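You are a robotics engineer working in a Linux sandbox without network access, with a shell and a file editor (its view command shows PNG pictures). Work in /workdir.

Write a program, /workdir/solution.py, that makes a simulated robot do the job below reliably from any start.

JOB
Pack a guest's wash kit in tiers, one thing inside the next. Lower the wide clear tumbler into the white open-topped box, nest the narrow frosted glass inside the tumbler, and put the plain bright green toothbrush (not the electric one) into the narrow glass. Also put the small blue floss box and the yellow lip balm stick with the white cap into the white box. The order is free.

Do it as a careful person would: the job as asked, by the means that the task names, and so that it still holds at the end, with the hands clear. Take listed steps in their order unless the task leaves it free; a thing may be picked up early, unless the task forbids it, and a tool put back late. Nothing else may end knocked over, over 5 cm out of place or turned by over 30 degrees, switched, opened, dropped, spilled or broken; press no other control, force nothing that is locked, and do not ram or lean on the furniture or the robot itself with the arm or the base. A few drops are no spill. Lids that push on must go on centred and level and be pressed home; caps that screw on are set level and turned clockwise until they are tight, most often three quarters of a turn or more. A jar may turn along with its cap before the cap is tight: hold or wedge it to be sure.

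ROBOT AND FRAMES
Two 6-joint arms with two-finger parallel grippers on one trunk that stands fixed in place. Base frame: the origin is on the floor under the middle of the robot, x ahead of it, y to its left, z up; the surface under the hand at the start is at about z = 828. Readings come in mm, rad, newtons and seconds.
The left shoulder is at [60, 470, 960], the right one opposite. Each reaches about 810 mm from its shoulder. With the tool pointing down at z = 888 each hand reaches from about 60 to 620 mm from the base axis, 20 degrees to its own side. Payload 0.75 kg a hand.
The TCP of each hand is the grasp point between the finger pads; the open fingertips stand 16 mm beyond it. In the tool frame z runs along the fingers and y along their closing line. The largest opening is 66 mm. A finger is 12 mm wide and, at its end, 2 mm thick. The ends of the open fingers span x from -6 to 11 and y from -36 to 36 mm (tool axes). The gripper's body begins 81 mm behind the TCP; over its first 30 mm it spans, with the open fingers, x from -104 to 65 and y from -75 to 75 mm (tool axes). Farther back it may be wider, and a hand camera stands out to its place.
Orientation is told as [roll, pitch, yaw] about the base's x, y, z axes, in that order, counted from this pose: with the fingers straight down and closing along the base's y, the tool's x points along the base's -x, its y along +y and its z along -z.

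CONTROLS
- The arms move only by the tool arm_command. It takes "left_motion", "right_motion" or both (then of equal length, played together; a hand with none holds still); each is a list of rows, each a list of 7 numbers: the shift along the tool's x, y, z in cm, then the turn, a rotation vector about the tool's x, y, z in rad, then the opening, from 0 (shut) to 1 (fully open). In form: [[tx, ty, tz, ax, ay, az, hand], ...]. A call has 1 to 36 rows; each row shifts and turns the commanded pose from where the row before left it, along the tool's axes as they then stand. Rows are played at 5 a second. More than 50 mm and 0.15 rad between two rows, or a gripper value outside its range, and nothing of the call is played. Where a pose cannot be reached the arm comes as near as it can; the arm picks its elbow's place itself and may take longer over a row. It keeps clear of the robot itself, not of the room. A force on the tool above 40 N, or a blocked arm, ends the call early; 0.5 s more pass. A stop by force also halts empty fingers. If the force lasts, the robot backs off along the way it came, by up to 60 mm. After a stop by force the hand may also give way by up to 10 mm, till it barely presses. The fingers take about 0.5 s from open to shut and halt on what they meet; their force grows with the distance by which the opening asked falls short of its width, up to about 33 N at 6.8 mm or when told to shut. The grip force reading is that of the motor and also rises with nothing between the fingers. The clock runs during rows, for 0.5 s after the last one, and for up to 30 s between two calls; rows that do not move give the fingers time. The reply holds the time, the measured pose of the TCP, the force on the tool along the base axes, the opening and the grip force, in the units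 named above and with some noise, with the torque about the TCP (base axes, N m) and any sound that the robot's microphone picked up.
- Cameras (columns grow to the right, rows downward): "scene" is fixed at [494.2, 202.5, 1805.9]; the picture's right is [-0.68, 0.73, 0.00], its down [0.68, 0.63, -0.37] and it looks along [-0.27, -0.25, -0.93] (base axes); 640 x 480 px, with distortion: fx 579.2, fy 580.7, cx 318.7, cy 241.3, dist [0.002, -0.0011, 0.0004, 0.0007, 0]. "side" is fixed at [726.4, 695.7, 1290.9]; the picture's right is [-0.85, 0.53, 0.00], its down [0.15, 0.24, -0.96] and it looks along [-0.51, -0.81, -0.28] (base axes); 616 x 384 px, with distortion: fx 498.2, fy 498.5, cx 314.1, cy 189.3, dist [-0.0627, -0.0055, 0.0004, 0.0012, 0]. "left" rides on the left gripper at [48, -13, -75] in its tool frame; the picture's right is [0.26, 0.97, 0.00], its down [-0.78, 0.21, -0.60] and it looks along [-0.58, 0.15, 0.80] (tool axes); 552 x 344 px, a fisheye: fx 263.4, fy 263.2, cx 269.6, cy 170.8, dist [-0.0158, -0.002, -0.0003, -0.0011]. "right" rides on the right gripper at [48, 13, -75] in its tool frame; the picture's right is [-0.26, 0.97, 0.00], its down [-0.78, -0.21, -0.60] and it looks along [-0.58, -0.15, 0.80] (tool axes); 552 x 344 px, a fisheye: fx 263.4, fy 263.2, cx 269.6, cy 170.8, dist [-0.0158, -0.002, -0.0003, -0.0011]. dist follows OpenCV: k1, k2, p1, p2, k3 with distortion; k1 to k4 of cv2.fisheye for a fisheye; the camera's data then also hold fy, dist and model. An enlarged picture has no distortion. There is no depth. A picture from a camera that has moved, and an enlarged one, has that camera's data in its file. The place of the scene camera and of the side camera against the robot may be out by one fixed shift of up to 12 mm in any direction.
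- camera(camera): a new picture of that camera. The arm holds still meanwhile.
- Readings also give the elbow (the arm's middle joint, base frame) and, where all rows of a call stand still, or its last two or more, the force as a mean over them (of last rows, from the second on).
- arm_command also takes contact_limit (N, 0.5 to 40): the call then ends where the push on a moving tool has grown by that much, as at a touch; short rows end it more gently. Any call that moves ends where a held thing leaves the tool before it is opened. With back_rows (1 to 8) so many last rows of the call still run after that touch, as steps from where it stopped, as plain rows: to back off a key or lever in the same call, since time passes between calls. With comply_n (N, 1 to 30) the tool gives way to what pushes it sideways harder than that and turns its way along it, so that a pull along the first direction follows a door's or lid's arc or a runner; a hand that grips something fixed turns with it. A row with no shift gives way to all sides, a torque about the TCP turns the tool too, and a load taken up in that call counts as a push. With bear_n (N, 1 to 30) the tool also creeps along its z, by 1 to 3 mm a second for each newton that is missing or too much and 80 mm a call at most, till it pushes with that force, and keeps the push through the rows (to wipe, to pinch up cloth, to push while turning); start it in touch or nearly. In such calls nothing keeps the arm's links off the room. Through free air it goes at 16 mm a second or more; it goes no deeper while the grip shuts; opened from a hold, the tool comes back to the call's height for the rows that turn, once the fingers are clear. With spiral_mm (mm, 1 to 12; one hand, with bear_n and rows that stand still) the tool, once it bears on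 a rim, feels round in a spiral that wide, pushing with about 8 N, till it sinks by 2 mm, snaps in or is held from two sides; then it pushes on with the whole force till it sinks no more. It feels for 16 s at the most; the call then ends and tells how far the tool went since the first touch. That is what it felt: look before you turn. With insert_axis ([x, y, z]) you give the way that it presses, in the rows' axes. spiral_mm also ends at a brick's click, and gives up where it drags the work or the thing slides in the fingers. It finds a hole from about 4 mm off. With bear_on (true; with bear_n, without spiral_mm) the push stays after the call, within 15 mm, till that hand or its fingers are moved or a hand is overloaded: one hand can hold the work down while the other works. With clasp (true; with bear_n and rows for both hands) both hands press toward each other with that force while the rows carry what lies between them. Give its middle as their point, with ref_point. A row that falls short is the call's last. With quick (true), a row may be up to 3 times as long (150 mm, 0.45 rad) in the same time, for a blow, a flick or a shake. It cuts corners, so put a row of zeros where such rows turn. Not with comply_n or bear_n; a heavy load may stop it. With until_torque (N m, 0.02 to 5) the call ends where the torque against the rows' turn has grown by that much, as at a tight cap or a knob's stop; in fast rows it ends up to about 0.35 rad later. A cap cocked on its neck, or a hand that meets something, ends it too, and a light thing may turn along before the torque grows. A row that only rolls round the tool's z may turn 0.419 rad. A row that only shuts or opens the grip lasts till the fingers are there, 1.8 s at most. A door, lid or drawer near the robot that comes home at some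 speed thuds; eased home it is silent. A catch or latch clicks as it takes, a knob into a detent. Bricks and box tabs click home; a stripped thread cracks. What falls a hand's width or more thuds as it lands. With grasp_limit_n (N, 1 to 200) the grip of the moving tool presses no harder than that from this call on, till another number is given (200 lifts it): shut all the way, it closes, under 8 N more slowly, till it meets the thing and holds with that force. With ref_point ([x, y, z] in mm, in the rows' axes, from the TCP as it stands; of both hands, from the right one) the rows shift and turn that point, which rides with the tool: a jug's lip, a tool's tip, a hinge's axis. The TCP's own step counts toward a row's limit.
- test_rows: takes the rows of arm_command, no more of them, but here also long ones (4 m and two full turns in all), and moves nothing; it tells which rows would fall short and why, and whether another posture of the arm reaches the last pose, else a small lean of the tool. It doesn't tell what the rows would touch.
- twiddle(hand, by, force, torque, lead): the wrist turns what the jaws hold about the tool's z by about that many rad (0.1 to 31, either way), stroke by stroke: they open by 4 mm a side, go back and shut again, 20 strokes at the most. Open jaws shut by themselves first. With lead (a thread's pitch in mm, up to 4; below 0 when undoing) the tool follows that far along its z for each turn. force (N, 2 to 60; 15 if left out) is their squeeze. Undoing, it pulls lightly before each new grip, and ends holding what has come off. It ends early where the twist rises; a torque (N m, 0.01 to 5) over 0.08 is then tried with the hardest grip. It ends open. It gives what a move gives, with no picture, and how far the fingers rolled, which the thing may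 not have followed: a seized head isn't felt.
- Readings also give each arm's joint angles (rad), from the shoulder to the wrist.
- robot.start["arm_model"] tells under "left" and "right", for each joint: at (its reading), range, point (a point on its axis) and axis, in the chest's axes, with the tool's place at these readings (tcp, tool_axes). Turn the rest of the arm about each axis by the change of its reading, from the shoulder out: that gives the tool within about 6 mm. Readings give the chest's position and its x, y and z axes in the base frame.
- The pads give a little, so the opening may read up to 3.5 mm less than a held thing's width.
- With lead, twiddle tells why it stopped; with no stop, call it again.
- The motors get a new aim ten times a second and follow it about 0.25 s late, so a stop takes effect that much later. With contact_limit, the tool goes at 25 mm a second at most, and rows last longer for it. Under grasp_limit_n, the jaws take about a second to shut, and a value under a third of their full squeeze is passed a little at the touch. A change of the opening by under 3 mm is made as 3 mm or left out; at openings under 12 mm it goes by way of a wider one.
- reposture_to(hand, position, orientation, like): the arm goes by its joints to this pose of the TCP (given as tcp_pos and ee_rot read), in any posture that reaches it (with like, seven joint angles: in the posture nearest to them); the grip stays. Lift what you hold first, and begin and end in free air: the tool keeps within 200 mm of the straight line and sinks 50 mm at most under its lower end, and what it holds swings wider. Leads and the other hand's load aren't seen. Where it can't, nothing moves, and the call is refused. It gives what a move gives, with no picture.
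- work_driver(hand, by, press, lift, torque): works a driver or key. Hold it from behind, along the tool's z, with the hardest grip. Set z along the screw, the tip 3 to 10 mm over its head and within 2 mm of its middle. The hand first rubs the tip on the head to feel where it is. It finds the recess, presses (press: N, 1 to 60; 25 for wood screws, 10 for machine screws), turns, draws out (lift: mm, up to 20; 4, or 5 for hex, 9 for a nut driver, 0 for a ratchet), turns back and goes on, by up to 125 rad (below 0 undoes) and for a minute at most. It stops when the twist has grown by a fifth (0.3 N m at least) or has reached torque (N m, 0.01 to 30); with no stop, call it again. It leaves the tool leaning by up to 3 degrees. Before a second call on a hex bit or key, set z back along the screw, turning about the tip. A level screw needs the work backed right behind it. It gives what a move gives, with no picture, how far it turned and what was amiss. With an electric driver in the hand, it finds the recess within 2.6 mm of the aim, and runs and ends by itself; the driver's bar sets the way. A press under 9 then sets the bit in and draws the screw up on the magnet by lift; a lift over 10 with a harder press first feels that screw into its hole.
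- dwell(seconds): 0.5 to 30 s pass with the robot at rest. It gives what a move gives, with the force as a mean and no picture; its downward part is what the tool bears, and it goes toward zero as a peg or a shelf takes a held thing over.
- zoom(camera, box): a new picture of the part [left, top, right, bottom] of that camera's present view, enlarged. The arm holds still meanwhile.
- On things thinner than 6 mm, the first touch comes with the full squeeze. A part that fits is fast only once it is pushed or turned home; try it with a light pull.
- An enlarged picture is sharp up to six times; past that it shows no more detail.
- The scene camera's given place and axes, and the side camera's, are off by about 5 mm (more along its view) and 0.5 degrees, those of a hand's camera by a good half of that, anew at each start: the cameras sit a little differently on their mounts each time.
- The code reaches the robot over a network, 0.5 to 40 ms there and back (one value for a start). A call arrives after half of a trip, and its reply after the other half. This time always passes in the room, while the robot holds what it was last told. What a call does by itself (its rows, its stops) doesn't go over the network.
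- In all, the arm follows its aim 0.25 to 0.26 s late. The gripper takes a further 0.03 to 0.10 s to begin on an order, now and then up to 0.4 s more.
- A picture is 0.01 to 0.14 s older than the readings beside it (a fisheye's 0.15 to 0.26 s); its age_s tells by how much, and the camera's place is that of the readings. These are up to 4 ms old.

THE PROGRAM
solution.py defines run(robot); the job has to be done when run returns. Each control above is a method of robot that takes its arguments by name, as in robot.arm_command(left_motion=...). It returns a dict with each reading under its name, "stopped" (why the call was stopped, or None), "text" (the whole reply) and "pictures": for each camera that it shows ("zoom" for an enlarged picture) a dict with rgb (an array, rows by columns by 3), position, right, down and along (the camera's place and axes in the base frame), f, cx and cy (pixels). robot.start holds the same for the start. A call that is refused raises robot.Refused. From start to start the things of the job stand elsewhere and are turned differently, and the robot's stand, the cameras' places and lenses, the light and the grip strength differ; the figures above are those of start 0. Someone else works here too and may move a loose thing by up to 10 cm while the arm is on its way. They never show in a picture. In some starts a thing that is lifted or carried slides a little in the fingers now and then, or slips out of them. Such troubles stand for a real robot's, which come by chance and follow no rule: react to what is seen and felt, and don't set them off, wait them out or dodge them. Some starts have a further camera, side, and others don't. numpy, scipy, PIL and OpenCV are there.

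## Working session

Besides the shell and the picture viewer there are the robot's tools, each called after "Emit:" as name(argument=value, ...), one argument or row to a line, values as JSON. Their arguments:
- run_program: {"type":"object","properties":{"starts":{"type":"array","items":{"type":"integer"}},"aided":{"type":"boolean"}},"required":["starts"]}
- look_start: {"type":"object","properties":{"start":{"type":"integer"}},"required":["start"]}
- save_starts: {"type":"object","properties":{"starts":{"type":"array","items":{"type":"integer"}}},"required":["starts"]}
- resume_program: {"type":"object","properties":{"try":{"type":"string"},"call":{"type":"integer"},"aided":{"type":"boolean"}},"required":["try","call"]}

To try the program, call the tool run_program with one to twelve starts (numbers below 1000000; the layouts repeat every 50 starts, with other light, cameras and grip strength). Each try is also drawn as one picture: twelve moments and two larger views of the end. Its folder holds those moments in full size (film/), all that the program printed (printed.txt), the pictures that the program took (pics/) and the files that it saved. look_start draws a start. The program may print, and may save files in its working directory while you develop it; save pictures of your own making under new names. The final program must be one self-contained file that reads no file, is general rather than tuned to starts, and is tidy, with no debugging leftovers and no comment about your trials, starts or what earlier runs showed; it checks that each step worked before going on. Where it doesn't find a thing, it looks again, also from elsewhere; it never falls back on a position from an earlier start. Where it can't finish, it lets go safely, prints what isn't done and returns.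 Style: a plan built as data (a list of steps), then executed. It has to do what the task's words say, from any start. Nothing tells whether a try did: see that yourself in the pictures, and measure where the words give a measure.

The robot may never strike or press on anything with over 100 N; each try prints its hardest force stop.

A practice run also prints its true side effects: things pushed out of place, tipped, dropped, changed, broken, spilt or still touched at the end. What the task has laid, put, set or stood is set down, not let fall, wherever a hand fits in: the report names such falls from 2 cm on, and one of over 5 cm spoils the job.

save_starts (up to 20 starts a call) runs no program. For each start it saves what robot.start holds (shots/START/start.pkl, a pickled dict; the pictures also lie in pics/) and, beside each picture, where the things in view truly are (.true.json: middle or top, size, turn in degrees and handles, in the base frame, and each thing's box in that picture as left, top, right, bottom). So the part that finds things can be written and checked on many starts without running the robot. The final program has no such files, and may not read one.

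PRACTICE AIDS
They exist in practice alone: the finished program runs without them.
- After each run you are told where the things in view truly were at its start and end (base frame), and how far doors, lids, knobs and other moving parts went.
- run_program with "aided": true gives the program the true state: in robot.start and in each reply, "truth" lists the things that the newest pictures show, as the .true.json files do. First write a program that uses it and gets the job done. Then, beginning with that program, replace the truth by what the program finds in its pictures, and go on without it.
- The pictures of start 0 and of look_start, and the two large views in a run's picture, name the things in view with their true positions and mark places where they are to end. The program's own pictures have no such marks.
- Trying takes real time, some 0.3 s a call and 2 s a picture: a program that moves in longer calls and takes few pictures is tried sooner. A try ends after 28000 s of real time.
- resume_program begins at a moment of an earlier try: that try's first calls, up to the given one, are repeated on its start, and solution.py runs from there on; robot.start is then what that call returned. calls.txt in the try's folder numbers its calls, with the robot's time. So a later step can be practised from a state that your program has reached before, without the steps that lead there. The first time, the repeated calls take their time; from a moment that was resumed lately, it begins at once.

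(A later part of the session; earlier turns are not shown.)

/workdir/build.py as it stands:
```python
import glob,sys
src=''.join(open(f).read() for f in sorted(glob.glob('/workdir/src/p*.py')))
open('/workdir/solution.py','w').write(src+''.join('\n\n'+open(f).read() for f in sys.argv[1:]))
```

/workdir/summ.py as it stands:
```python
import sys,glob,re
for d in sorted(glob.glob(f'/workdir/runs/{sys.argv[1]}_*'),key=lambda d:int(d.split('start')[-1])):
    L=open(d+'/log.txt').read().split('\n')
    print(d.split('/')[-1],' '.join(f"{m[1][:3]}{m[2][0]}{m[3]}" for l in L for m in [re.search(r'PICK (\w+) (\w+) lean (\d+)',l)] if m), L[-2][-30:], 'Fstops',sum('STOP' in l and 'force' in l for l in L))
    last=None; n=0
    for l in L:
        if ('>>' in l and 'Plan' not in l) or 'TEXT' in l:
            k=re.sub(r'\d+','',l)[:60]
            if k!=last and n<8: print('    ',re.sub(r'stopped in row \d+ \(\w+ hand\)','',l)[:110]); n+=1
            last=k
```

Emit:
run_program(
  starts=[2,3,6,13,15,16,17,19,20,21,22,23],
  aided=true,
)

```text
start 2: the program ran to its end; ended at 620 s after 453 calls; force stops 0; side effects: none; picture: runs/014_start2/film.png
truly, at the start (base frame, mm): rinsing cup middle [484.0, 103.0, 874.0], turned -48.0 degrees; brush box middle [472.0, -55.0, 890.0], turned 49.0 degrees; toothbrush glass middle [547.0, -195.0, 881.0], turned 126.0 degrees; toothbrush middle [334.0, -170.0, 833.0], turned -90.0 degrees; floss box middle [294.0, 94.0, 853.0], turned 154.0 degrees; lip balm middle [380.0, -260.0, 856.0], turned -90.0 degrees; lip balm cap middle [380.0, -260.0, 881.0], turned -90.0 degrees; ultraviolet box start button middle [563.0, 240.0, 861.0], slid to -0.0 (shut 0.0, open 3.0); cleaning sponge middle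 [600.0, 90.0, 843.0]; soap dispenser pump middle [688.0, 120.0, 988.0], slid to -0.0 (shut 0.0, open 14.0)
truly, at the end (base frame, mm): rinsing cup middle [485.0, -34.0, 878.0], turned -62.0 degrees; brush box middle [470.0, -58.0, 890.0], turned 58.0 degrees; toothbrush glass middle [486.0, -33.0, 897.0], turned 79.0 degrees; toothbrush middle [486.0, -31.0, 946.0], turned 100.0 degrees; floss box middle [465.0, -107.0, 857.0], turned -122.0 degrees; lip balm middle [445.0, -100.0, 860.0], turned 175.0 degrees; rechargeable battery middle [580.0, 600.0, 853.0], turned -80.0 degrees; rechargeable battery middle [600.0, 635.0, 853.0], turned -80.0 degrees
truly, parts that move: ultraviolet box start button slides from 0 (shut) to 3 (open) mm: -0 at the start, -0 to -0 on the way, -0 at the end; soap dispenser pump slides from 0 (shut) to 14 (open) mm: -0 at the start, -0 to -0 on the way, -0 at the end; battery tester test button slides from 0 (shut) to 3 (open) mm: -0 at the start, -0 to -0 on the way, -0 at the end; ultraviolet box lid turns from 0 (shut) to 100 (open) degrees: -0 at the start, -0 to -0 on the way, -0 at the end; top vanity drawer slides from 0 (shut) to 350 (open) mm: 0 at the start, 0 to 0 on the way, 0 at the end; middle vanity drawer slides from 0 (shut) to 350 (open) mm: 0 at the start, 0 to 0 on the way, 0 at the end
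[453] The wash kit is packed.

start 3: the program ran to its end; ended at 612 s after 420 calls; force stops 0; side effects: none; picture: runs/014_start3/film.png
truly, at the start (base frame, mm): rinsing cup middle [367.0, 171.0, 874.0], turned -68.0 degrees; brush box middle [508.0, 31.0, 890.0], turned 160.0 degrees; toothbrush glass middle [462.0, -151.0, 881.0], turned 166.0 degrees; toothbrush middle [334.0, -70.0, 833.0], turned -90.0 degrees; floss box middle [370.0, 87.0, 853.0], turned 3.0 degrees; lip balm middle [380.0, -160.0, 856.0], turned -90.0 degrees; lip balm cap middle [380.0, -160.0, 881.0], turned -90.0 degrees; cleaning sponge middle [600.0, 190.0, 843.0]
truly, at the end (base frame, mm): rinsing cup middle [465.0, 63.0, 878.0], turned 71.0 degrees; brush box middle [488.0, 54.0, 890.0], turned 160.0 degrees; toothbrush glass middle [466.0, 62.0, 897.0], turned 50.0 degrees; toothbrush middle [466.0, 68.0, 946.0], turned 114.0 degrees; floss box middle [524.0, 24.0, 857.0], turned -21.0 degrees; lip balm middle [544.0, 41.0, 860.0], turned 7.0 degrees; ultraviolet box start button middle [563.0, 340.0, 861.0], slid to -0.0 (shut 0.0, open 3.0); ultraviolet box lid middle [634.0, 420.0, 885.0], turned to -0.0 degrees (shut 0.0, open 100.0); ultraviolet box middle [616.0, 420.0, 853.0], turned -90.0 degrees
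truly, parts that move: ultraviolet box start button slides from 0 (shut) to 3 (open) mm: -0 at the start, -0 to -0 on the way, -0 at the end; ultraviolet box lid turns from 0 (shut) to 100 (open) degrees: -0 at the start, -0 to -0 on the way, -0 at the end; soap dispenser pump slides from 0 (shut) to 14 (open) mm: -0 at the start, -0 to -0 on the way, -0 at the end; battery tester test button slides from 0 (shut) to 3 (open) mm: -0 at the start, -0 to -0 on the way, -0 at the end; battery charger power switch turns from 0 (shut) to 12 (open) degrees: -0 at the start, -0 to -0 on the way, -0 at the end; top vanity drawer slides from 0 (shut) to 350 (open) mm: 0 at the start, 0 to 0 on the way, 0 at the end; middle vanity drawer slides from 0 (shut) to 350 (open) mm: 0 at the start, 0 to 0 on the way, 0 at the end; basin tap lever turns from 0 (shut) to 26 (open) degrees: -0 at the start, -0 to -0 on the way, -0 at the end
[420] The wash kit is packed.

start 6: the program ran to its end; ended at 783 s after 488 calls; force stops 45, the hardest at 40 N; side effects: none; picture: runs/014_start6/film.png
truly, at the start (base frame, mm): rinsing cup middle [445.0, 155.0, 874.0], turned 76.0 degrees; brush box middle [613.0, -21.0, 890.0], turned 78.0 degrees; toothbrush glass middle [500.0, -253.0, 881.0], turned 10.0 degrees; toothbrush middle [384.0, -120.0, 833.0], turned -90.0 degrees; floss box middle [367.0, 129.0, 853.0], turned -78.0 degrees; lip balm middle [430.0, -210.0, 856.0], turned -90.0 degrees; lip balm cap middle [430.0, -210.0, 881.0], turned -90.0 degrees
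truly, at the end (base frame, mm): rinsing cup middle [594.0, -2.0, 878.0], turned 17.0 degrees; brush box middle [599.0, 26.0, 890.0], turned 85.0 degrees; toothbrush glass middle [591.0, -3.0, 897.0], turned -41.0 degrees; toothbrush middle [384.0, -120.0, 833.0], turned -90.0 degrees; floss box middle [622.0, 65.0, 857.0], turned -95.0 degrees; lip balm middle [598.0, 75.0, 860.0], turned 113.0 degrees
truly, parts that move: ultraviolet box start button slides from 0 (shut) to 3 (open) mm: -0 at the start, -0 to -0 on the way, -0 at the end; soap dispenser pump slides from 0 (shut) to 14 (open) mm: -0 at the start, -0 to -0 on the way, -0 at the end; ultraviolet box lid turns from 0 (shut) to 100 (open) degrees: -0 at the start, -0 to -0 on the way, -0 at the end; battery tester test button slides from 0 (shut) to 3 (open) mm: -0 at the start, -0 to -0 on the way, -0 at the end; battery charger power switch turns from 0 (shut) to 12 (open) degrees: -0 at the start, -0 to -0 on the way, -0 at the end
topped in row 4 (left hand): the force on the tool passed its limit at 40 N (the readings are from after the stop); the commanded pose is now the measured one
[426] Trouble: the left arm stopped in row 5 (left hand): the force on the tool passed its limit at 40 N (the readings are from after the stop); the commanded pose is now the measured one
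[431] Trouble: the left arm stopped in row 5 (left hand): the force on the tool passed its limit at 40 N (the readings are from after the stop); the commanded pose is now the measured one
[436] Trouble: the left arm stopped in row 7 (left hand): the force on the tool passed its limit at 40 N (the readings are from after the stop); the commanded pose is now the measured one
[439] Trouble: the left arm stopped in row 9 (left hand): the force on the tool passed its limit at 40 N (the readings are from after the stop); the commanded pose is now the measured one
[443] Trouble: the left arm stopped in row 11 (left hand): the force on the tool passed its limit at 40 N (the readings are from after the stop); the commanded pose is now the measured one
[447] Trouble: the left arm stopped in row 5 (left hand): the force on the tool passed its limit at 40 N (the readings are from after the stop); the commanded pose is now the measured one
[451] Trouble: the left arm stopped in row 8 (left hand): the force on the tool passed its limit at 40 N (the readings are from after the stop); the commanded pose is now the measured one
[455] Trouble: the left arm stopped in row 12 (left hand): the force on the tool passed its limit at 40 N (the readings are from after the stop); the commanded pose is now the measured one
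[459] Trouble: the left arm stopped in row 11 (left hand): the force on the tool passed its limit at 40 N (the readings are from after the stop); the commanded pose is now the measured one
[463] Trouble: the left arm stopped in row 15 (left hand): the force on the tool passed its limit at 40 N (the readings are from after the stop); the commanded pose is now the measured one
[467] Trouble: the left arm stopped in row 9 (left hand): the force on the tool passed its limit at 40 N (the readings are from after the stop); the commanded pose is now the measured one
[471] Trouble: the left arm stopped in row 9 (left hand): the force on the tool passed its limit at 40 N (the readings are from after the stop); the commanded pose is now the measured one
[488] Not done: put the toothbrush into the narrow glass; put the white box back

start 13: the program ran to its end; ended at 648 s after 443 calls; force stops 0; side effects: none; picture: runs/014_start13/film.png
truly, at the start (base frame, mm): rinsing cup middle [362.0, 247.0, 874.0], turned 10.0 degrees; brush box middle [567.0, -128.0, 890.0], turned 97.0 degrees; toothbrush glass middle [678.0, -170.0, 881.0], turned 154.0 degrees; toothbrush middle [384.0, -70.0, 833.0], turned -90.0 degrees; floss box middle [452.0, 86.0, 853.0], turned -33.0 degrees; lip balm middle [430.0, -160.0, 856.0], turned -90.0 degrees; lip balm cap middle [430.0, -160.0, 881.0], turned -90.0 degrees
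truly, at the end (base frame, mm): rinsing cup middle [567.0, -98.0, 878.0], turned -95.0 degrees; brush box middle [570.0, -126.0, 890.0], turned 96.0 degrees; toothbrush glass middle [570.0, -101.0, 897.0], turned -66.0 degrees; toothbrush middle [572.0, -82.0, 944.0], turned 92.0 degrees; floss box middle [550.0, -171.0, 857.0], turned -84.0 degrees; lip balm middle [572.0, -172.0, 860.0], turned -101.0 degrees; ultraviolet box start button middle [613.0, 340.0, 861.0], slid to -0.0 (shut 0.0, open 3.0)
truly, parts that move: ultraviolet box start button slides from 0 (shut) to 3 (open) mm: -0 at the start, -0 to -0 on the way, -0 at the end; soap dispenser pump slides from 0 (shut) to 14 (open) mm: -0 at the start, -0 to -0 on the way, -0 at the end; ultraviolet box lid turns from 0 (shut) to 100 (open) degrees: -0 at the start, -0 to -0 on the way, -0 at the end; basin tap lever turns from 0 (shut) to 26 (open) degrees: -0 at the start, -0 to -0 on the way, -0 at the end
[443] The wash kit is packed.

start 15: the program ran to its end; ended at 800 s after 538 calls; force stops 0; side effects: none; picture: runs/014_start15/film.png
truly, at the start (base frame, mm): rinsing cup middle [304.0, 92.0, 874.0], turned 94.0 degrees; brush box middle [561.0, 38.0, 890.0], turned 4.0 degrees; toothbrush glass middle [434.0, -218.0, 881.0], turned -50.0 degrees; toothbrush middle [334.0, -70.0, 833.0], turned -90.0 degrees; floss box middle [314.0, 238.0, 853.0], turned -39.0 degrees; lip balm middle [380.0, -160.0, 856.0], turned -90.0 degrees; lip balm cap middle [380.0, -160.0, 881.0], turned -90.0 degrees
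truly, at the end (base frame, mm): rinsing cup middle [581.0, 35.0, 878.0], turned 123.0 degrees; brush box middle [557.0, 35.0, 890.0], turned 4.0 degrees; toothbrush glass middle [582.0, 36.0, 897.0], turned 29.0 degrees; toothbrush middle [572.0, 27.0, 944.0], turned 146.0 degrees; floss box middle [516.0, 13.0, 857.0], turned 1.0 degrees; lip balm middle [506.0, 35.0, 860.0], turned -146.0 degrees; ultraviolet box start button middle [563.0, 340.0, 861.0], slid to -0.0 (shut 0.0, open 3.0); ultraviolet box lid middle [634.0, 420.0, 885.0], turned to -0.0 degrees (shut 0.0, open 100.0); ultraviolet box middle [616.0, 420.0, 853.0], turned -90.0 degrees
truly, parts that move: ultraviolet box start button slides from 0 (shut) to 3 (open) mm: -0 at the start, -0 to -0 on the way, -0 at the end; ultraviolet box lid turns from 0 (shut) to 100 (open) degrees: -0 at the start, -0 to -0 on the way, -0 at the end; soap dispenser pump slides from 0 (shut) to 14 (open) mm: -0 at the start, -0 to -0 on the way, -0 at the end; battery charger power switch turns from 0 (shut) to 12 (open) degrees: -0 at the start, -0 to -0 on the way, -0 at the end; battery tester test button slides from 0 (shut) to 3 (open) mm: -0 at the start, -0 to -0 on the way, -0 at the end; top vanity drawer slides from 0 (shut) to 350 (open) mm: 0 at the start, 0 to 0 on the way, 0 at the end; middle vanity drawer slides from 0 (shut) to 350 (open) mm: 0 at the start, 0 to 0 on the way, 0 at the end
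[55] Trouble: the floss box is not where it was
[288] Trouble: the toothbrush is not where it was
[414] Trouble: the left hand does not get to its aim
[436] Trouble: the left hand does not get to its aim
[457] Trouble: the left hand does not get to its aim
[477] Trouble: the left hand does not get to its aim
[538] The wash kit is packed.

start 16: the program ran to its end; ended at 631 s after 432 calls; force stops 1, the hardest at 40 N; side effects: none; picture: runs/014_start16/film.png
truly, at the start (base frame, mm): rinsing cup middle [490.0, 180.0, 874.0], turned -75.0 degrees; brush box middle [537.0, -50.0, 890.0], turned 157.0 degrees; toothbrush glass middle [474.0, -239.0, 881.0], turned -150.0 degrees; toothbrush middle [334.0, -120.0, 833.0], turned -90.0 degrees; floss box middle [288.0, 20.0, 853.0], turned 173.0 degrees; lip balm middle [380.0, -210.0, 856.0], turned -90.0 degrees; lip balm cap middle [380.0, -210.0, 881.0], turned -90.0 degrees; cleaning sponge middle [600.0, 140.0, 843.0]; ultraviolet box start button middle [563.0, 290.0, 861.0], slid to -0.0 (shut 0.0, open 3.0); soap dispenser pump middle [688.0, 170.0, 988.0], slid to -0.0 (shut 0.0, open 14.0)
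truly, at the end (base frame, mm): rinsing cup middle [507.0, -28.0, 878.0], turned -142.0 degrees; brush box middle [530.0, -38.0, 890.0], turned 157.0 degrees; toothbrush glass middle [505.0, -28.0, 897.0], turned -48.0 degrees; toothbrush middle [499.0, -26.0, 946.0], turned 175.0 degrees; floss box middle [561.0, -76.0, 857.0], turned 158.0 degrees; lip balm middle [588.0, -61.0, 860.0], turned 20.0 degrees; ultraviolet box start button middle [563.0, 290.0, 861.0], slid to -0.0 (shut 0.0, open 3.0); ultraviolet box lid middle [634.0, 370.0, 885.0], turned to -0.0 degrees (shut 0.0, open 100.0); ultraviolet box middle [616.0, 370.0, 853.0], turned -90.0 degrees
truly, parts that move: ultraviolet box start button slides from 0 (shut) to 3 (open) mm: -0 at the start, -0 to -0 on the way, -0 at the end; soap dispenser pump slides from 0 (shut) to 14 (open) mm: -0 at the start, -0 to -0 on the way, -0 at the end; ultraviolet box lid turns from 0 (shut) to 100 (open) degrees: -0 at the start, -0 to -0 on the way, -0 at the end; battery tester test button slides from 0 (shut) to 3 (open) mm: -0 at the start, -0 to -0 on the way, -0 at the end; battery charger power switch turns from 0 (shut) to 12 (open) degrees: -0 at the start, -0 to -0 on the way, -0 at the end; top vanity drawer slides from 0 (shut) to 350 (open) mm: 0 at the start, 0 to 0 on the way, 0 at the end
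[328] Trouble: the right hand does not get to its aim
[369] Trouble: the toothbrush is not where it was
[432] The wash kit is packed.

start 17: the program ran to its end; ended at 708 s after 485 calls; force stops 0; side effects: brush box was dropped, not set down; picture: runs/014_start17/film.png
truly, at the start (base frame, mm): rinsing cup middle [412.0, 152.0, 874.0], turned -158.0 degrees; brush box middle [494.0, -11.0, 890.0], turned 177.0 degrees; toothbrush glass middle [414.0, -204.0, 881.0], turned -43.0 degrees; toothbrush middle [284.0, -20.0, 833.0], turned -90.0 degrees; floss box middle [318.0, 72.0, 853.0], turned -35.0 degrees; lip balm middle [330.0, -110.0, 856.0], turned -90.0 degrees; lip balm cap middle [330.0, -110.0, 881.0], turned -90.0 degrees; cleaning sponge middle [550.0, 240.0, 843.0]; soap dispenser pump middle [638.0, 270.0, 988.0], slid to -0.0 (shut 0.0, open 14.0)
truly, at the end (base frame, mm): rinsing cup middle [512.0, -12.0, 878.0], turned -166.0 degrees; brush box middle [490.0, -11.0, 890.0], turned 177.0 degrees; toothbrush glass middle [511.0, -14.0, 897.0], turned 73.0 degrees; toothbrush middle [512.0, -7.0, 946.0], turned 101.0 degrees; floss box middle [451.0, -45.0, 857.0], turned -1.0 degrees; lip balm middle [460.0, -2.0, 841.0], turned -157.0 degrees; ultraviolet box start button middle [513.0, 390.0, 861.0], slid to -0.0 (shut 0.0, open 3.0); ultraviolet box lid middle [584.0, 470.0, 885.0], turned to -0.0 degrees (shut 0.0, open 100.0); ultraviolet box middle [566.0, 470.0, 853.0], turned -90.0 degrees; basin tap lever middle [675.0, -575.0, 1027.0], turned to -0.0 degrees (shut 0.0, open 26.0); soap dispenser pump middle [638.0, 270.0, 988.0], slid to -0.0 (shut 0.0, open 14.0)
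truly, parts that move: soap dispenser pump slides from 0 (shut) to 14 (open) mm: -0 at the start, -0 to -0 on the way, -0 at the end; ultraviolet box start button slides from 0 (shut) to 3 (open) mm: -0 at the start, -0 to -0 on the way, -0 at the end; ultraviolet box lid turns from 0 (shut) to 100 (open) degrees: -0 at the start, -0 to -0 on the way, -0 at the end; basin tap lever turns from 0 (shut) to 26 (open) degrees: -0 at the start, -0 to -0 on the way, -0 at the end; battery tester test button slides from 0 (shut) to 3 (open) mm: -0 at the start, -0 to -0 on the way, -0 at the end; battery charger power switch turns from 0 (shut) to 12 (open) degrees: -0 at the start, -0 to -0 on the way, -0 at the end; top vanity drawer slides from 0 (shut) to 350 (open) mm: 0 at the start, 0 to 0 on the way, 0 at the end; middle vanity drawer slides from 0 (shut) to 350 (open) mm: 0 at the start, 0 to 0 on the way, 0 at the end
[86] Trouble: the left arm stopped in row 9 (left hand): the held thing left the tool; the commanded pose is now the measured one
[382] Trouble: the left arm stopped in row 16 (left hand): the held thing left the tool; the commanded pose is now the measured one
[485] The wash kit is packed.

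start 19: the program ran to its end; ended at 796 s after 540 calls; force stops 0; side effects: none; picture: runs/014_start19/film.png
truly, at the start (base frame, mm): rinsing cup middle [425.0, 75.0, 874.0], turned -179.0 degrees; brush box middle [576.0, -20.0, 890.0], turned 2.0 degrees; toothbrush glass middle [483.0, -341.0, 881.0], turned 11.0 degrees; toothbrush middle [334.0, -120.0, 833.0], turned -90.0 degrees; floss box middle [326.0, 49.0, 853.0], turned 164.0 degrees; lip balm middle [380.0, -210.0, 856.0], turned -90.0 degrees; lip balm cap middle [380.0, -210.0, 881.0], turned -90.0 degrees; ultraviolet box lid middle [634.0, 370.0, 885.0], turned to -0.0 degrees (shut 0.0, open 100.0); battery tester test button middle [596.0, 566.0, 851.0], slid to -0.0 (shut 0.0, open 3.0); ultraviolet box start button middle [563.0, 290.0, 861.0], slid to -0.0 (shut 0.0, open 3.0); ultraviolet box middle [616.0, 370.0, 853.0], turned -90.0 degrees; rechargeable battery middle [580.0, 650.0, 853.0], turned -80.0 degrees; battery tester middle [630.0, 570.0, 848.0], turned -84.0 degrees; rechargeable battery middle [600.0, 685.0, 853.0], turned -80.0 degrees; soap dispenser pump middle [688.0, 170.0, 988.0], slid to -0.0 (shut 0.0, open 14.0)
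truly, at the end (base frame, mm): rinsing cup middle [586.0, -29.0, 878.0], turned 153.0 degrees; brush box middle [560.0, -25.0, 890.0], turned -7.0 degrees; toothbrush glass middle [585.0, -29.0, 897.0], turned -25.0 degrees; toothbrush middle [585.0, -24.0, 946.0], turned 111.0 degrees; floss box middle [521.0, 2.0, 857.0], turned -6.0 degrees; lip balm middle [513.0, -22.0, 860.0], turned 102.0 degrees; ultraviolet box start button middle [563.0, 290.0, 861.0], slid to -0.0 (shut 0.0, open 3.0); rechargeable battery middle [580.0, 650.0, 853.0], turned -80.0 degrees; ultraviolet box lid middle [634.0, 370.0, 885.0], turned to -0.0 degrees (shut 0.0, open 100.0)
truly, parts that move: ultraviolet box lid turns from 0 (shut) to 100 (open) degrees: -0 at the start, -0 to -0 on the way, -0 at the end; battery tester test button slides from 0 (shut) to 3 (open) mm: -0 at the start, -0 to -0 on the way, -0 at the end; ultraviolet box start button slides from 0 (shut) to 3 (open) mm: -0 at the start, -0 to -0 on the way, -0 at the end; soap dispenser pump slides from 0 (shut) to 14 (open) mm: -0 at the start, -0 to -0 on the way, -0 at the end; top vanity drawer slides from 0 (shut) to 350 (open) mm: 0 at the start, 0 to 0 on the way, 0 at the end; basin tap lever turns from 0 (shut) to 26 (open) degrees: -0 at the start, -0 to -0 on the way, -0 at the end; middle vanity drawer slides from 0 (shut) to 350 (open) mm: 0 at the start, 0 to 0 on the way, 0 at the end
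[147] Trouble: the narrow glass is not where it was
[166] Trouble: the lip balm is not where it was
[210] Trouble: the tumbler is not where it was
[540] The wash kit is packed.

start 20: the program ran to its end; ended at 757 s after 466 calls; force stops 0; side effects: none; picture: runs/014_start20/film.png
truly, at the start (base frame, mm): rinsing cup middle [438.0, 263.0, 874.0], turned -123.0 degrees; brush box middle [569.0, -72.0, 890.0], turned -143.0 degrees; toothbrush glass middle [546.0, -199.0, 881.0], turned -80.0 degrees; toothbrush middle [334.0, -20.0, 833.0], turned -90.0 degrees; floss box middle [313.0, 155.0, 853.0], turned -45.0 degrees; lip balm middle [380.0, -110.0, 856.0], turned -90.0 degrees; lip balm cap middle [380.0, -110.0, 881.0], turned -90.0 degrees
truly, at the end (base frame, mm): rinsing cup middle [593.0, -55.0, 878.0], turned -161.0 degrees; brush box middle [572.0, -72.0, 890.0], turned -144.0 degrees; toothbrush glass middle [592.0, -52.0, 897.0], turned 15.0 degrees; toothbrush middle [585.0, -35.0, 944.0], turned 119.0 degrees; floss box middle [524.0, -80.0, 857.0], turned 36.0 degrees; lip balm middle [531.0, -98.0, 860.0], turned -144.0 degrees; ultraviolet box start button middle [563.0, 390.0, 861.0], slid to -0.0 (shut 0.0, open 3.0); ultraviolet box lid middle [634.0, 470.0, 885.0], turned to -0.0 degrees (shut 0.0, open 100.0); ultraviolet box middle [616.0, 470.0, 853.0], turned -90.0 degrees; basin tap lever middle [725.0, -575.0, 1027.0], turned to -0.0 degrees (shut 0.0, open 26.0)
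truly, parts that move: ultraviolet box start button slides from 0 (shut) to 3 (open) mm: -0 at the start, -0 to -0 on the way, -0 at the end; ultraviolet box lid turns from 0 (shut) to 100 (open) degrees: -0 at the start, -0 to -0 on the way, -0 at the end; soap dispenser pump slides from 0 (shut) to 14 (open) mm: -0 at the start, -0 to -0 on the way, -0 at the end; basin tap lever turns from 0 (shut) to 26 (open) degrees: -0 at the start, -0 to -0 on the way, -0 at the end; battery tester test button slides from 0 (shut) to 3 (open) mm: -0 at the start, -0 to -0 on the way, -0 at the end; middle vanity drawer slides from 0 (shut) to 350 (open) mm: 0 at the start, 0 to 0 on the way, 0 at the end; top vanity drawer slides from 0 (shut) to 350 (open) mm: 0 at the start, 0 to 0 on the way, 0 at the end
[85] Trouble: the left arm stopped in row 11 (left hand): the held thing left the tool; the commanded pose is now the measured one
[144] Trouble: the right arm stopped in row 10 (right hand): the held thing left the tool; the commanded pose is now the measured one
[466] The wash kit is packed.

start 21: the program ran to its end; ended at 1109 s after 665 calls; force stops 0; side effects: none; picture: runs/014_start21/film.png
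truly, at the start (base frame, mm): rinsing cup middle [358.0, 230.0, 874.0], turned -176.0 degrees; brush box middle [378.0, 23.0, 890.0], turned 18.0 degrees; toothbrush glass middle [504.0, -189.0, 881.0], turned 43.0 degrees; toothbrush middle [334.0, -70.0, 833.0], turned -90.0 degrees; floss box middle [410.0, 121.0, 853.0], turned -3.0 degrees; lip balm middle [380.0, -160.0, 856.0], turned -90.0 degrees; lip balm cap middle [380.0, -160.0, 881.0], turned -90.0 degrees
truly, at the end (base frame, mm): rinsing cup middle [402.0, 33.0, 878.0], turned -38.0 degrees; brush box middle [376.0, 24.0, 890.0], turned 18.0 degrees; toothbrush glass middle [404.0, 34.0, 897.0], turned 159.0 degrees; toothbrush middle [402.0, 21.0, 944.0], turned -179.0 degrees; floss box middle [342.0, -11.0, 857.0], turned -164.0 degrees; lip balm middle [330.0, 6.0, 860.0], turned -12.0 degrees; ultraviolet box start button middle [563.0, 340.0, 861.0], slid to -0.0 (shut 0.0, open 3.0); ultraviolet box lid middle [634.0, 420.0, 885.0], turned to -0.0 degrees (shut 0.0, open 100.0); ultraviolet box middle [616.0, 420.0, 853.0], turned -90.0 degrees
truly, parts that move: ultraviolet box start button slides from 0 (shut) to 3 (open) mm: -0 at the start, -0 to -0 on the way, -0 at the end; ultraviolet box lid turns from 0 (shut) to 100 (open) degrees: -0 at the start, -0 to -0 on the way, -0 at the end; soap dispenser pump slides from 0 (shut) to 14 (open) mm: -0 at the start, -0 to -0 on the way, -0 at the end; top vanity drawer slides from 0 (shut) to 350 (open) mm: 0 at the start, 0 to 0 on the way, 0 at the end; battery tester test button slides from 0 (shut) to 3 (open) mm: -0 at the start, -0 to -0 on the way, -0 at the end
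[190] Trouble: the toothbrush is not where it was
[217] Trouble: the white box is not where it was
[280] Trouble: the white box is not where it was
[665] The wash kit is packed.

start 22: the program ran to its end; ended at 689 s after 471 calls; force stops 0; side effects: none; picture: runs/014_start22/film.png
truly, at the start (base frame, mm): rinsing cup middle [502.0, 175.0, 874.0], turned -2.0 degrees; brush box middle [476.0, 25.0, 890.0], turned 168.0 degrees; toothbrush glass middle [415.0, -209.0, 881.0], turned 85.0 degrees; toothbrush middle [334.0, -70.0, 833.0], turned -90.0 degrees; floss box middle [317.0, 31.0, 853.0], turned -48.0 degrees; lip balm middle [380.0, -160.0, 856.0], turned -90.0 degrees; lip balm cap middle [380.0, -160.0, 881.0], turned -90.0 degrees
truly, at the end (base frame, mm): rinsing cup middle [499.0, 21.0, 878.0], turned 78.0 degrees; brush box middle [476.0, 27.0, 890.0], turned 168.0 degrees; toothbrush glass middle [499.0, 21.0, 897.0], turned 117.0 degrees; toothbrush middle [494.0, 24.0, 946.0], turned 165.0 degrees; floss box middle [428.0, 13.0, 857.0], turned -12.0 degrees; lip balm middle [419.0, 36.0, 860.0], turned -164.0 degrees; ultraviolet box start button middle [563.0, 340.0, 861.0], slid to -0.0 (shut 0.0, open 3.0); ultraviolet box lid middle [634.0, 420.0, 885.0], turned to -0.0 degrees (shut 0.0, open 100.0); ultraviolet box middle [616.0, 420.0, 853.0], turned -90.0 degrees; battery tester test button middle [596.0, 616.0, 851.0], slid to -0.0 (shut 0.0, open 3.0)
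truly, parts that move: ultraviolet box start button slides from 0 (shut) to 3 (open) mm: -0 at the start, -0 to -0 on the way, -0 at the end; ultraviolet box lid turns from 0 (shut) to 100 (open) degrees: -0 at the start, -0 to -0 on the way, -0 at the end; battery tester test button slides from 0 (shut) to 3 (open) mm: -0 at the start, -0 to -0 on the way, -0 at the end; soap dispenser pump slides from 0 (shut) to 14 (open) mm: -0 at the start, -0 to -0 on the way, -0 at the end; battery charger power switch turns from 0 (shut) to 12 (open) degrees: -0 at the start, -0 to -0 on the way, -0 at the end; top vanity drawer slides from 0 (shut) to 350 (open) mm: 0 at the start, 0 to 0 on the way, 0 at the end; middle vanity drawer slides from 0 (shut) to 350 (open) mm: 0 at the start, 0 to 0 on the way, 0 at the end
[273] Trouble: the toothbrush is not where it was
[287] Trouble: the toothbrush is not where it was
[423] Trouble: the white box is not where it was
[471] The wash kit is packed.

start 23: the program ran to its end; ended at 619 s after 406 calls; force stops 0; side effects: none; picture: runs/014_start23/film.png
truly, at the start (base frame, mm): rinsing cup middle [413.0, 254.0, 874.0], turned -11.0 degrees; brush box middle [501.0, 10.0, 890.0], turned -161.0 degrees; toothbrush glass middle [579.0, -151.0, 881.0], turned -48.0 degrees; toothbrush middle [284.0, -20.0, 833.0], turned -90.0 degrees; floss box middle [306.0, 275.0, 853.0], turned -170.0 degrees; lip balm middle [330.0, -110.0, 856.0], turned -90.0 degrees; lip balm cap middle [330.0, -110.0, 881.0], turned -90.0 degrees; cleaning sponge middle [550.0, 240.0, 843.0]; soap dispenser pump middle [638.0, 270.0, 988.0], slid to -0.0 (shut 0.0, open 14.0)
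truly, at the end (base frame, mm): rinsing cup middle [519.0, 27.0, 878.0], turned -90.0 degrees; brush box middle [493.0, 23.0, 890.0], turned -170.0 degrees; toothbrush glass middle [519.0, 30.0, 897.0], turned 36.0 degrees; toothbrush middle [537.0, 31.0, 944.0], turned 9.0 degrees; floss box middle [455.0, -6.0, 857.0], turned -171.0 degrees; lip balm middle [445.0, 13.0, 860.0], turned -125.0 degrees; ultraviolet box start button middle [513.0, 390.0, 861.0], slid to -0.0 (shut 0.0, open 3.0); ultraviolet box lid middle [584.0, 470.0, 885.0], turned to -0.0 degrees (shut 0.0, open 100.0); ultraviolet box middle [566.0, 470.0, 853.0], turned -90.0 degrees; basin tap lever middle [675.0, -575.0, 1027.0], turned to -0.0 degrees (shut 0.0, open 26.0); soap dispenser pump middle [638.0, 270.0, 988.0], slid to -0.0 (shut 0.0, open 14.0); battery tester middle [580.0, 670.0, 848.0], turned -84.0 degrees
truly, parts that move: soap dispenser pump slides from 0 (shut) to 14 (open) mm: -0 at the start, -0 to -0 on the way, -0 at the end; ultraviolet box start button slides from 0 (shut) to 3 (open) mm: -0 at the start, -0 to -0 on the way, -0 at the end; ultraviolet box lid turns from 0 (shut) to 100 (open) degrees: -0 at the start, -0 to -0 on the way, -0 at the end; battery tester test button slides from 0 (shut) to 3 (open) mm: -0 at the start, -0 to -0 on the way, -0 at the end; basin tap lever turns from 0 (shut) to 26 (open) degrees: -0 at the start, -0 to -0 on the way, -0 at the end
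[406] The wash kit is packed.
```

```bash
cd /workdir; python3 summ.py 014 | grep -v "^     " | cut -c1-200; echo; grep -n "" runs/014_start6/log.txt | awk -F'[][ ]' '$2>=395 && $2<=428' | sed 's/the force on the tool passed.*measured one//' | cut -c1-150 | head -40; echo;  awk -F'[][ ]' '$2>=374 && $2<=386' runs/014_start17/log.txt | cut -c1-200
```

```text
014_start2 boxr30 tuml30 tumr10 flol30 flor0 balr10 glar20 boxr20 brur60 453 619s] END real 1908 cpu 75 Fstops 0
014_start3 boxl30 tuml0 flol0 balr30 ball20 glar30 glal20 boxl20 brur70 420 611s] END real 1923 cpu 62 Fstops 0
014_start6 boxr50 boxl30 tuml0 flol0 balr50 ball10 glar40 glal30 boxl40 488 782s] END real 2706 cpu 77 Fstops 45
014_start13 boxr40 tuml30 tumr20 flol60 flor0 balr10 glar40 boxr30 brur70 443 647s] END real 1930 cpu 66 Fstops 0
014_start15 boxl50 tuml0 flol0 balr30 ball20 glar30 glal20 boxl40 brul70 brul70 brul70 brul70 brur70 38 799s] END real 2303 cpu 105 Fstops 0
014_start16 boxl50 tuml10 flol0 balr30 ball20 boxl50 glar40 brur70 brur70 432 630s] END real 1888 cpu 76 Fstops 1
014_start17 boxl40 tuml0 tuml0 flol0 balr30 ball10 glar30 glal10 boxl30 boxl40 brur70 85 707s] END real 2103 cpu 103 Fstops 0
014_start19 boxr50 tuml30 tumr10 tumr10 tumr20 flol30 flor0 balr10 glar20 boxr40 brur70 40 795s] END real 2379 cpu 180 Fstops 0
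014_start20 boxr40 tuml0 tuml0 tumr20 tumr20 flol30 flor0 balr10 glar20 boxr40 brur70 66 756s] END real 2093 cpu 116 Fstops 0
014_start21 boxr20 tuml20 tumr20 flol20 flor0 flor0 boxr40 flol0 balr30 ball10 boxl10 glar40 brur70 5 1107s] END real 3158 cpu 260 Fstops 0
014_start22 boxl30 tuml0 flol0 balr30 ball20 glar30 glal30 boxl20 brur70 471 688s] END real 2069 cpu 79 Fstops 0
014_start23 boxr40 tuml0 flol0 balr40 ball10 glar40 boxl40 brul70 406 618s] END real 1877 cpu 68 Fstops 0

256:[395 587s]   fit s box:0.9/0.87 jump 0.0 
257:[396 588s]   settle [-0.2  0.6 -0.7] 0.3
258:[397 588s]   fit l box:0.4/0.80 tum:0.6/0.78 gla:1.0/0.14? flo:0.2/1.00? jump 0.4 
259:[398 588s]   fit s box:0.9/0.88 jump 0.0 
260:[400 591s]   lower [ 0.2 -0.5  1. ] F [1.6, -2.4, 5.3]
261:[401 592s]   settle [0.1 0.7 0.1] 0.1
262:[402 594s]   fingers 0 -> 3.5
263:[404 595s]   fit l box:0.3/0.24? gla:0.8/0.39? jump 0.0  held [459.8 295.3 894.6] tilt 1.3 true [460.0, 291.0, 893.0] 2
264:[405 595s]   fit s box:0.8/0.93 jump 0.4  held [460.2 295.2 894.7] tilt 1.9 true [460.0, 291.0, 893.0] 2
265:[405 595s] PLACE put the white box back
266:[408 606s]   fit l box:0.3/0.15? gla:0.7/0.23? jump 0.0  held [534.9   7.6 904.3] tilt 1.6 true [535.0, 5.0, 899.0] 5
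267:[409 606s]   fit s box:0.9/0.53? jump 0.0  held [534.9   7.6 904.3] tilt 1.6 true [535.0, 5.0, 899.0] 5
268:[409 606s]   fit s box:0.9/1.00 jump 7.9  held [537.4  10.3 897.3] tilt 4.8 true [535.0, 5.0, 899.0] 5
269:[412 610s]   fit l box:0.3/0.25? gla:0.9/0.36? jump 0.0  held [598.7   5.2 902.4] tilt 4.1 true [596.0, 0.0, 903.0] 5
270:[413 610s]   fit s box:0.7/0.98 jump 0.6  held [599.    5.4 901.8] tilt 4.5 true [596.0, 0.0, 903.0] 5
271:[414 612s] STOP stopped in row 3 (left hand):  [604.6, 72.9, 946.6] w 3.5
272:[415 613s] STOP stopped in row 5 (left hand):  [604.9, 73.1, 945.7] w 3.5
273:[416 616s] STOP stopped in row 10 (left hand):  [604.1, 72.4, 945.5] w 3.5
274:[416 616s] >> Trouble: the left arm stopped in row 10 (left hand): 
275:[418 619s] PLACE put the white box back
276:[419 621s] STOP stopped in row 7 (left hand):  [604.0, 73.5, 948.2] w 3.5
277:[420 622s] STOP stopped in row 4 (left hand):  [604.2, 75.0, 945.8] w 3.5
278:[421 623s] STOP stopped in row 4 (left hand):  [603.6, 75.5, 945.1] w 3.5
279:[421 623s] >> Trouble: the left arm stopped in row 4 (left hand): 
280:[423 626s] PLACE set the white box down
281:[424 628s] STOP stopped in row 2 (left hand):  [604.2, 77.7, 957.3] w 3.8
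282:[425 630s] STOP stopped in row 7 (left hand):  [604.8, 76.3, 950.2] w 3.5
283:[426 631s] STOP stopped in row 5 (left hand):  [603.5, 77.0, 948.3] w 3.5
284:[426 631s] >> Trouble: the left arm stopped in row 5 (left hand): 
285:[428 634s] PLACE set the white box down

[374 548s]   fit s box:0.5/0.70 jump 0.1 
[376 551s]   lower [-0.4 -0.4  0.3] F [2.7, -3.7, 7.5]
[377 552s]   settle [-0.8  1.  -0.8] 0.3
[378 553s]   fingers 0 -> 3.6
[380 555s]   fit l box:0.5/0.96 tum:0.5/0.43? gla:0.7/0.30? jump 3.1  held [420.3 301.9 893.4] tilt 1.2 true [422.0, 301.0, 893.0] 2
[381 555s]   fit s box:0.4/0.71 jump 0.6  held [420.1 301.8 893.9] tilt 1.5 true [422.0, 301.0, 893.0] 2
[381 555s] PLACE put the white box back
[382 560s] STOP stopped in row 16 (left hand): the held thing left the tool; the commanded pose is now the measured one [413.2, 213.0, 1104.7] w 0.0
[382 560s] TEXT heard: thud
[382 560s] >> Trouble: the left arm stopped in row 16 (left hand): the held thing left the tool; the commanded pose is now the measured one
[383 561s]   fingers 15 -> 15.0
[386 565s]   fit s box:0.8/0.80 jump 1.0 
[386 565s] >> Plan: put the white box back; put the toothbrush into the narrow glass
[386 565s] PICK box left lean 40 cost 6.1 from [430.5 200.3 828. ] to [489.3  -7.4 828. ]
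```

```bash
cd /workdir && awk -F'[][ ]' '$2>=398 && $2<=440' runs/014_start15/log.txt | cut -c1-170 | head -40; echo; awk -F'[][ ]' '$2>=314 && $2<=340' runs/014_start16/log.txt | cut -c1-170
```

```text
[399 574s]   fit l box:0.6/0.56 tum:0.7/0.69 gla:1.0/0.41? flo:0.3/0.82 bru:0.6/0.75 jump 5.0 
[400 574s]   fit s box:0.8/0.88 jump 0.5 
[400 574s] PICK brush left lean 70 cost 5.8 from [423.8 -67.  833. ] to [581.9  34.2 852. ]
[402 577s]   fingers 35 -> 34.6
[404 583s]   fit l box:0.7/0.43? gla:1.0/0.53? bru:0.7/0.96 jump 0.4 
[406 585s]   fit l box:0.6/0.47? bru:0.9/0.91 jump 1.6 
[407 588s]   settle [ 0.  -0.1 -0.1] 0.1
[408 588s]   fit l box:0.4/0.68 bru:0.9/0.89 jump 0.6 
[410 591s]   lower [-0.6 -0.4  5.8] F [-1.3, 0.9, 11.1]
[414 595s] >> Trouble: the left hand does not get to its aim
[418 606s] >> Plan: put the toothbrush into the narrow glass
[418 606s] PICK brush left lean 70 cost 6.2 from [425.5 -66.9 833. ] to [581.9  34.2 852. ]
[420 607s]   fingers 35 -> 34.6
[423 619s]   fit l bru:0.5/0.91 jump 0.7 
[425 621s]   fit l bru:0.7/0.83 jump 1.9 
[429 627s]   settle [-0.3 -0.2  1.6] 0.1
[430 627s]   fit l bru:0.6/0.85 jump 0.5 
[432 630s]   lower [ 0.7 -1.1  6.4] F [0.4, -6.8, 13.8]
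[436 634s] >> Trouble: the left hand does not get to its aim
[440 649s] >> Plan: put the toothbrush into the narrow glass
[440 649s] PICK brush left lean 70 cost 7.8 from [424.3 -68.5 833. ] to [581.9  34.1 852. ]

[314 463s]   force [-25.4, -19.3, -13.3] bend 0.492
[316 463s]   fit s bru:0.6/0.68 jump 0.1 
[317 463s]   fit r box:0.3/0.52? gla:1.0/0.65 jump 2.6  held [ 503.   -19.5 1027.5] tilt 2.9 true [502.0, -24.0, 1027.0] 2
[318 463s]   fit s box:0.8/0.75 jump 0.0 
[322 468s]   force [28.6, 23.0, 9.1] bend 0.492
[322 468s]   settle [-5.2 -3.   1.2] 0.5
[323 468s]   fit r box:0.3/0.68 gla:1.0/0.56 jump 0.8  held [ 500.1  -25.  1023.6] tilt 0.5 true [499.0, -30.0, 1023.0] 1
[324 468s]   fit s box:0.9/0.76 jump 0.0 
[326 471s]   force [-24.8, -19.4, -13.3] bend 0.469
[328 473s]   force [26.3, 20.6, 6.4] bend 0.475
[328 473s] >> Trouble: the right hand does not get to its aim
[330 473s]   fit s bru:0.7/0.63 jump 0.1 
[330 473s] PLACE put the narrow glass into the tumbler
[331 476s]   force [28.8, 25.0, 9.5] bend 0.672
[332 476s]   low until [ 504.2  -25.4 1073.8] of [ 505.2  -26.4 1080. ]
[335 477s]   fit r box:0.3/0.76 gla:1.0/0.60 jump 0.9  held [ 504.7  -23.3 1028.2] tilt 0.4 true [503.0, -29.0, 1028.0] 2
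[336 477s]   fit s box:0.9/0.77 jump 0.0 
[338 480s]   force [-23.3, -19.8, -13.7] bend 0.63
[338 480s]   settle [ 0.2 -0.2 -0.3] 0.1
[339 480s]   fit r box:0.3/0.67 gla:1.0/0.63 jump 0.5  held [ 506.3  -22.5 1022.1] tilt 0.5 true [504.0, -28.0, 1022.0] 2
[340 480s]   fit s box:0.9/0.83 jump 0.0 
```

```bash
cd /workdir && ls && wc -l src/*.py dbg.py build.py summ.py
```

```text
build
build.py
common.py
dbg.py
dev.py
e1.py
e2.py
e3.py
e4.py
e5.py
fit2.py
fit3.py
mont.py
pics
pnp.py
runs
shots
solution.py
src
src_011
src_012
start0
summ.py
t1.py
t10.py
t11.py
t12.py
t13.py
t14.py
t15.py
t16.py
t17.py
t18.py
t19.py
t2.py
t20.py
t21.py
t3.py
t4.py
t5.py
t6.py
t7.py
t8.py
t9.py
tab.py
tipfit.py
v
xlib.py
xv.py
  148 src/p1_geometry.py
  139 src/p2_things.py
  172 src/p3_vision.py
  220 src/p4_belief.py
  158 src/p5_room.py
  433 src/p6_plan.py
  142 src/p7_arm.py
  443 src/p8_job.py
   64 dbg.py
    3 build.py
   10 summ.py
 1932 total
```

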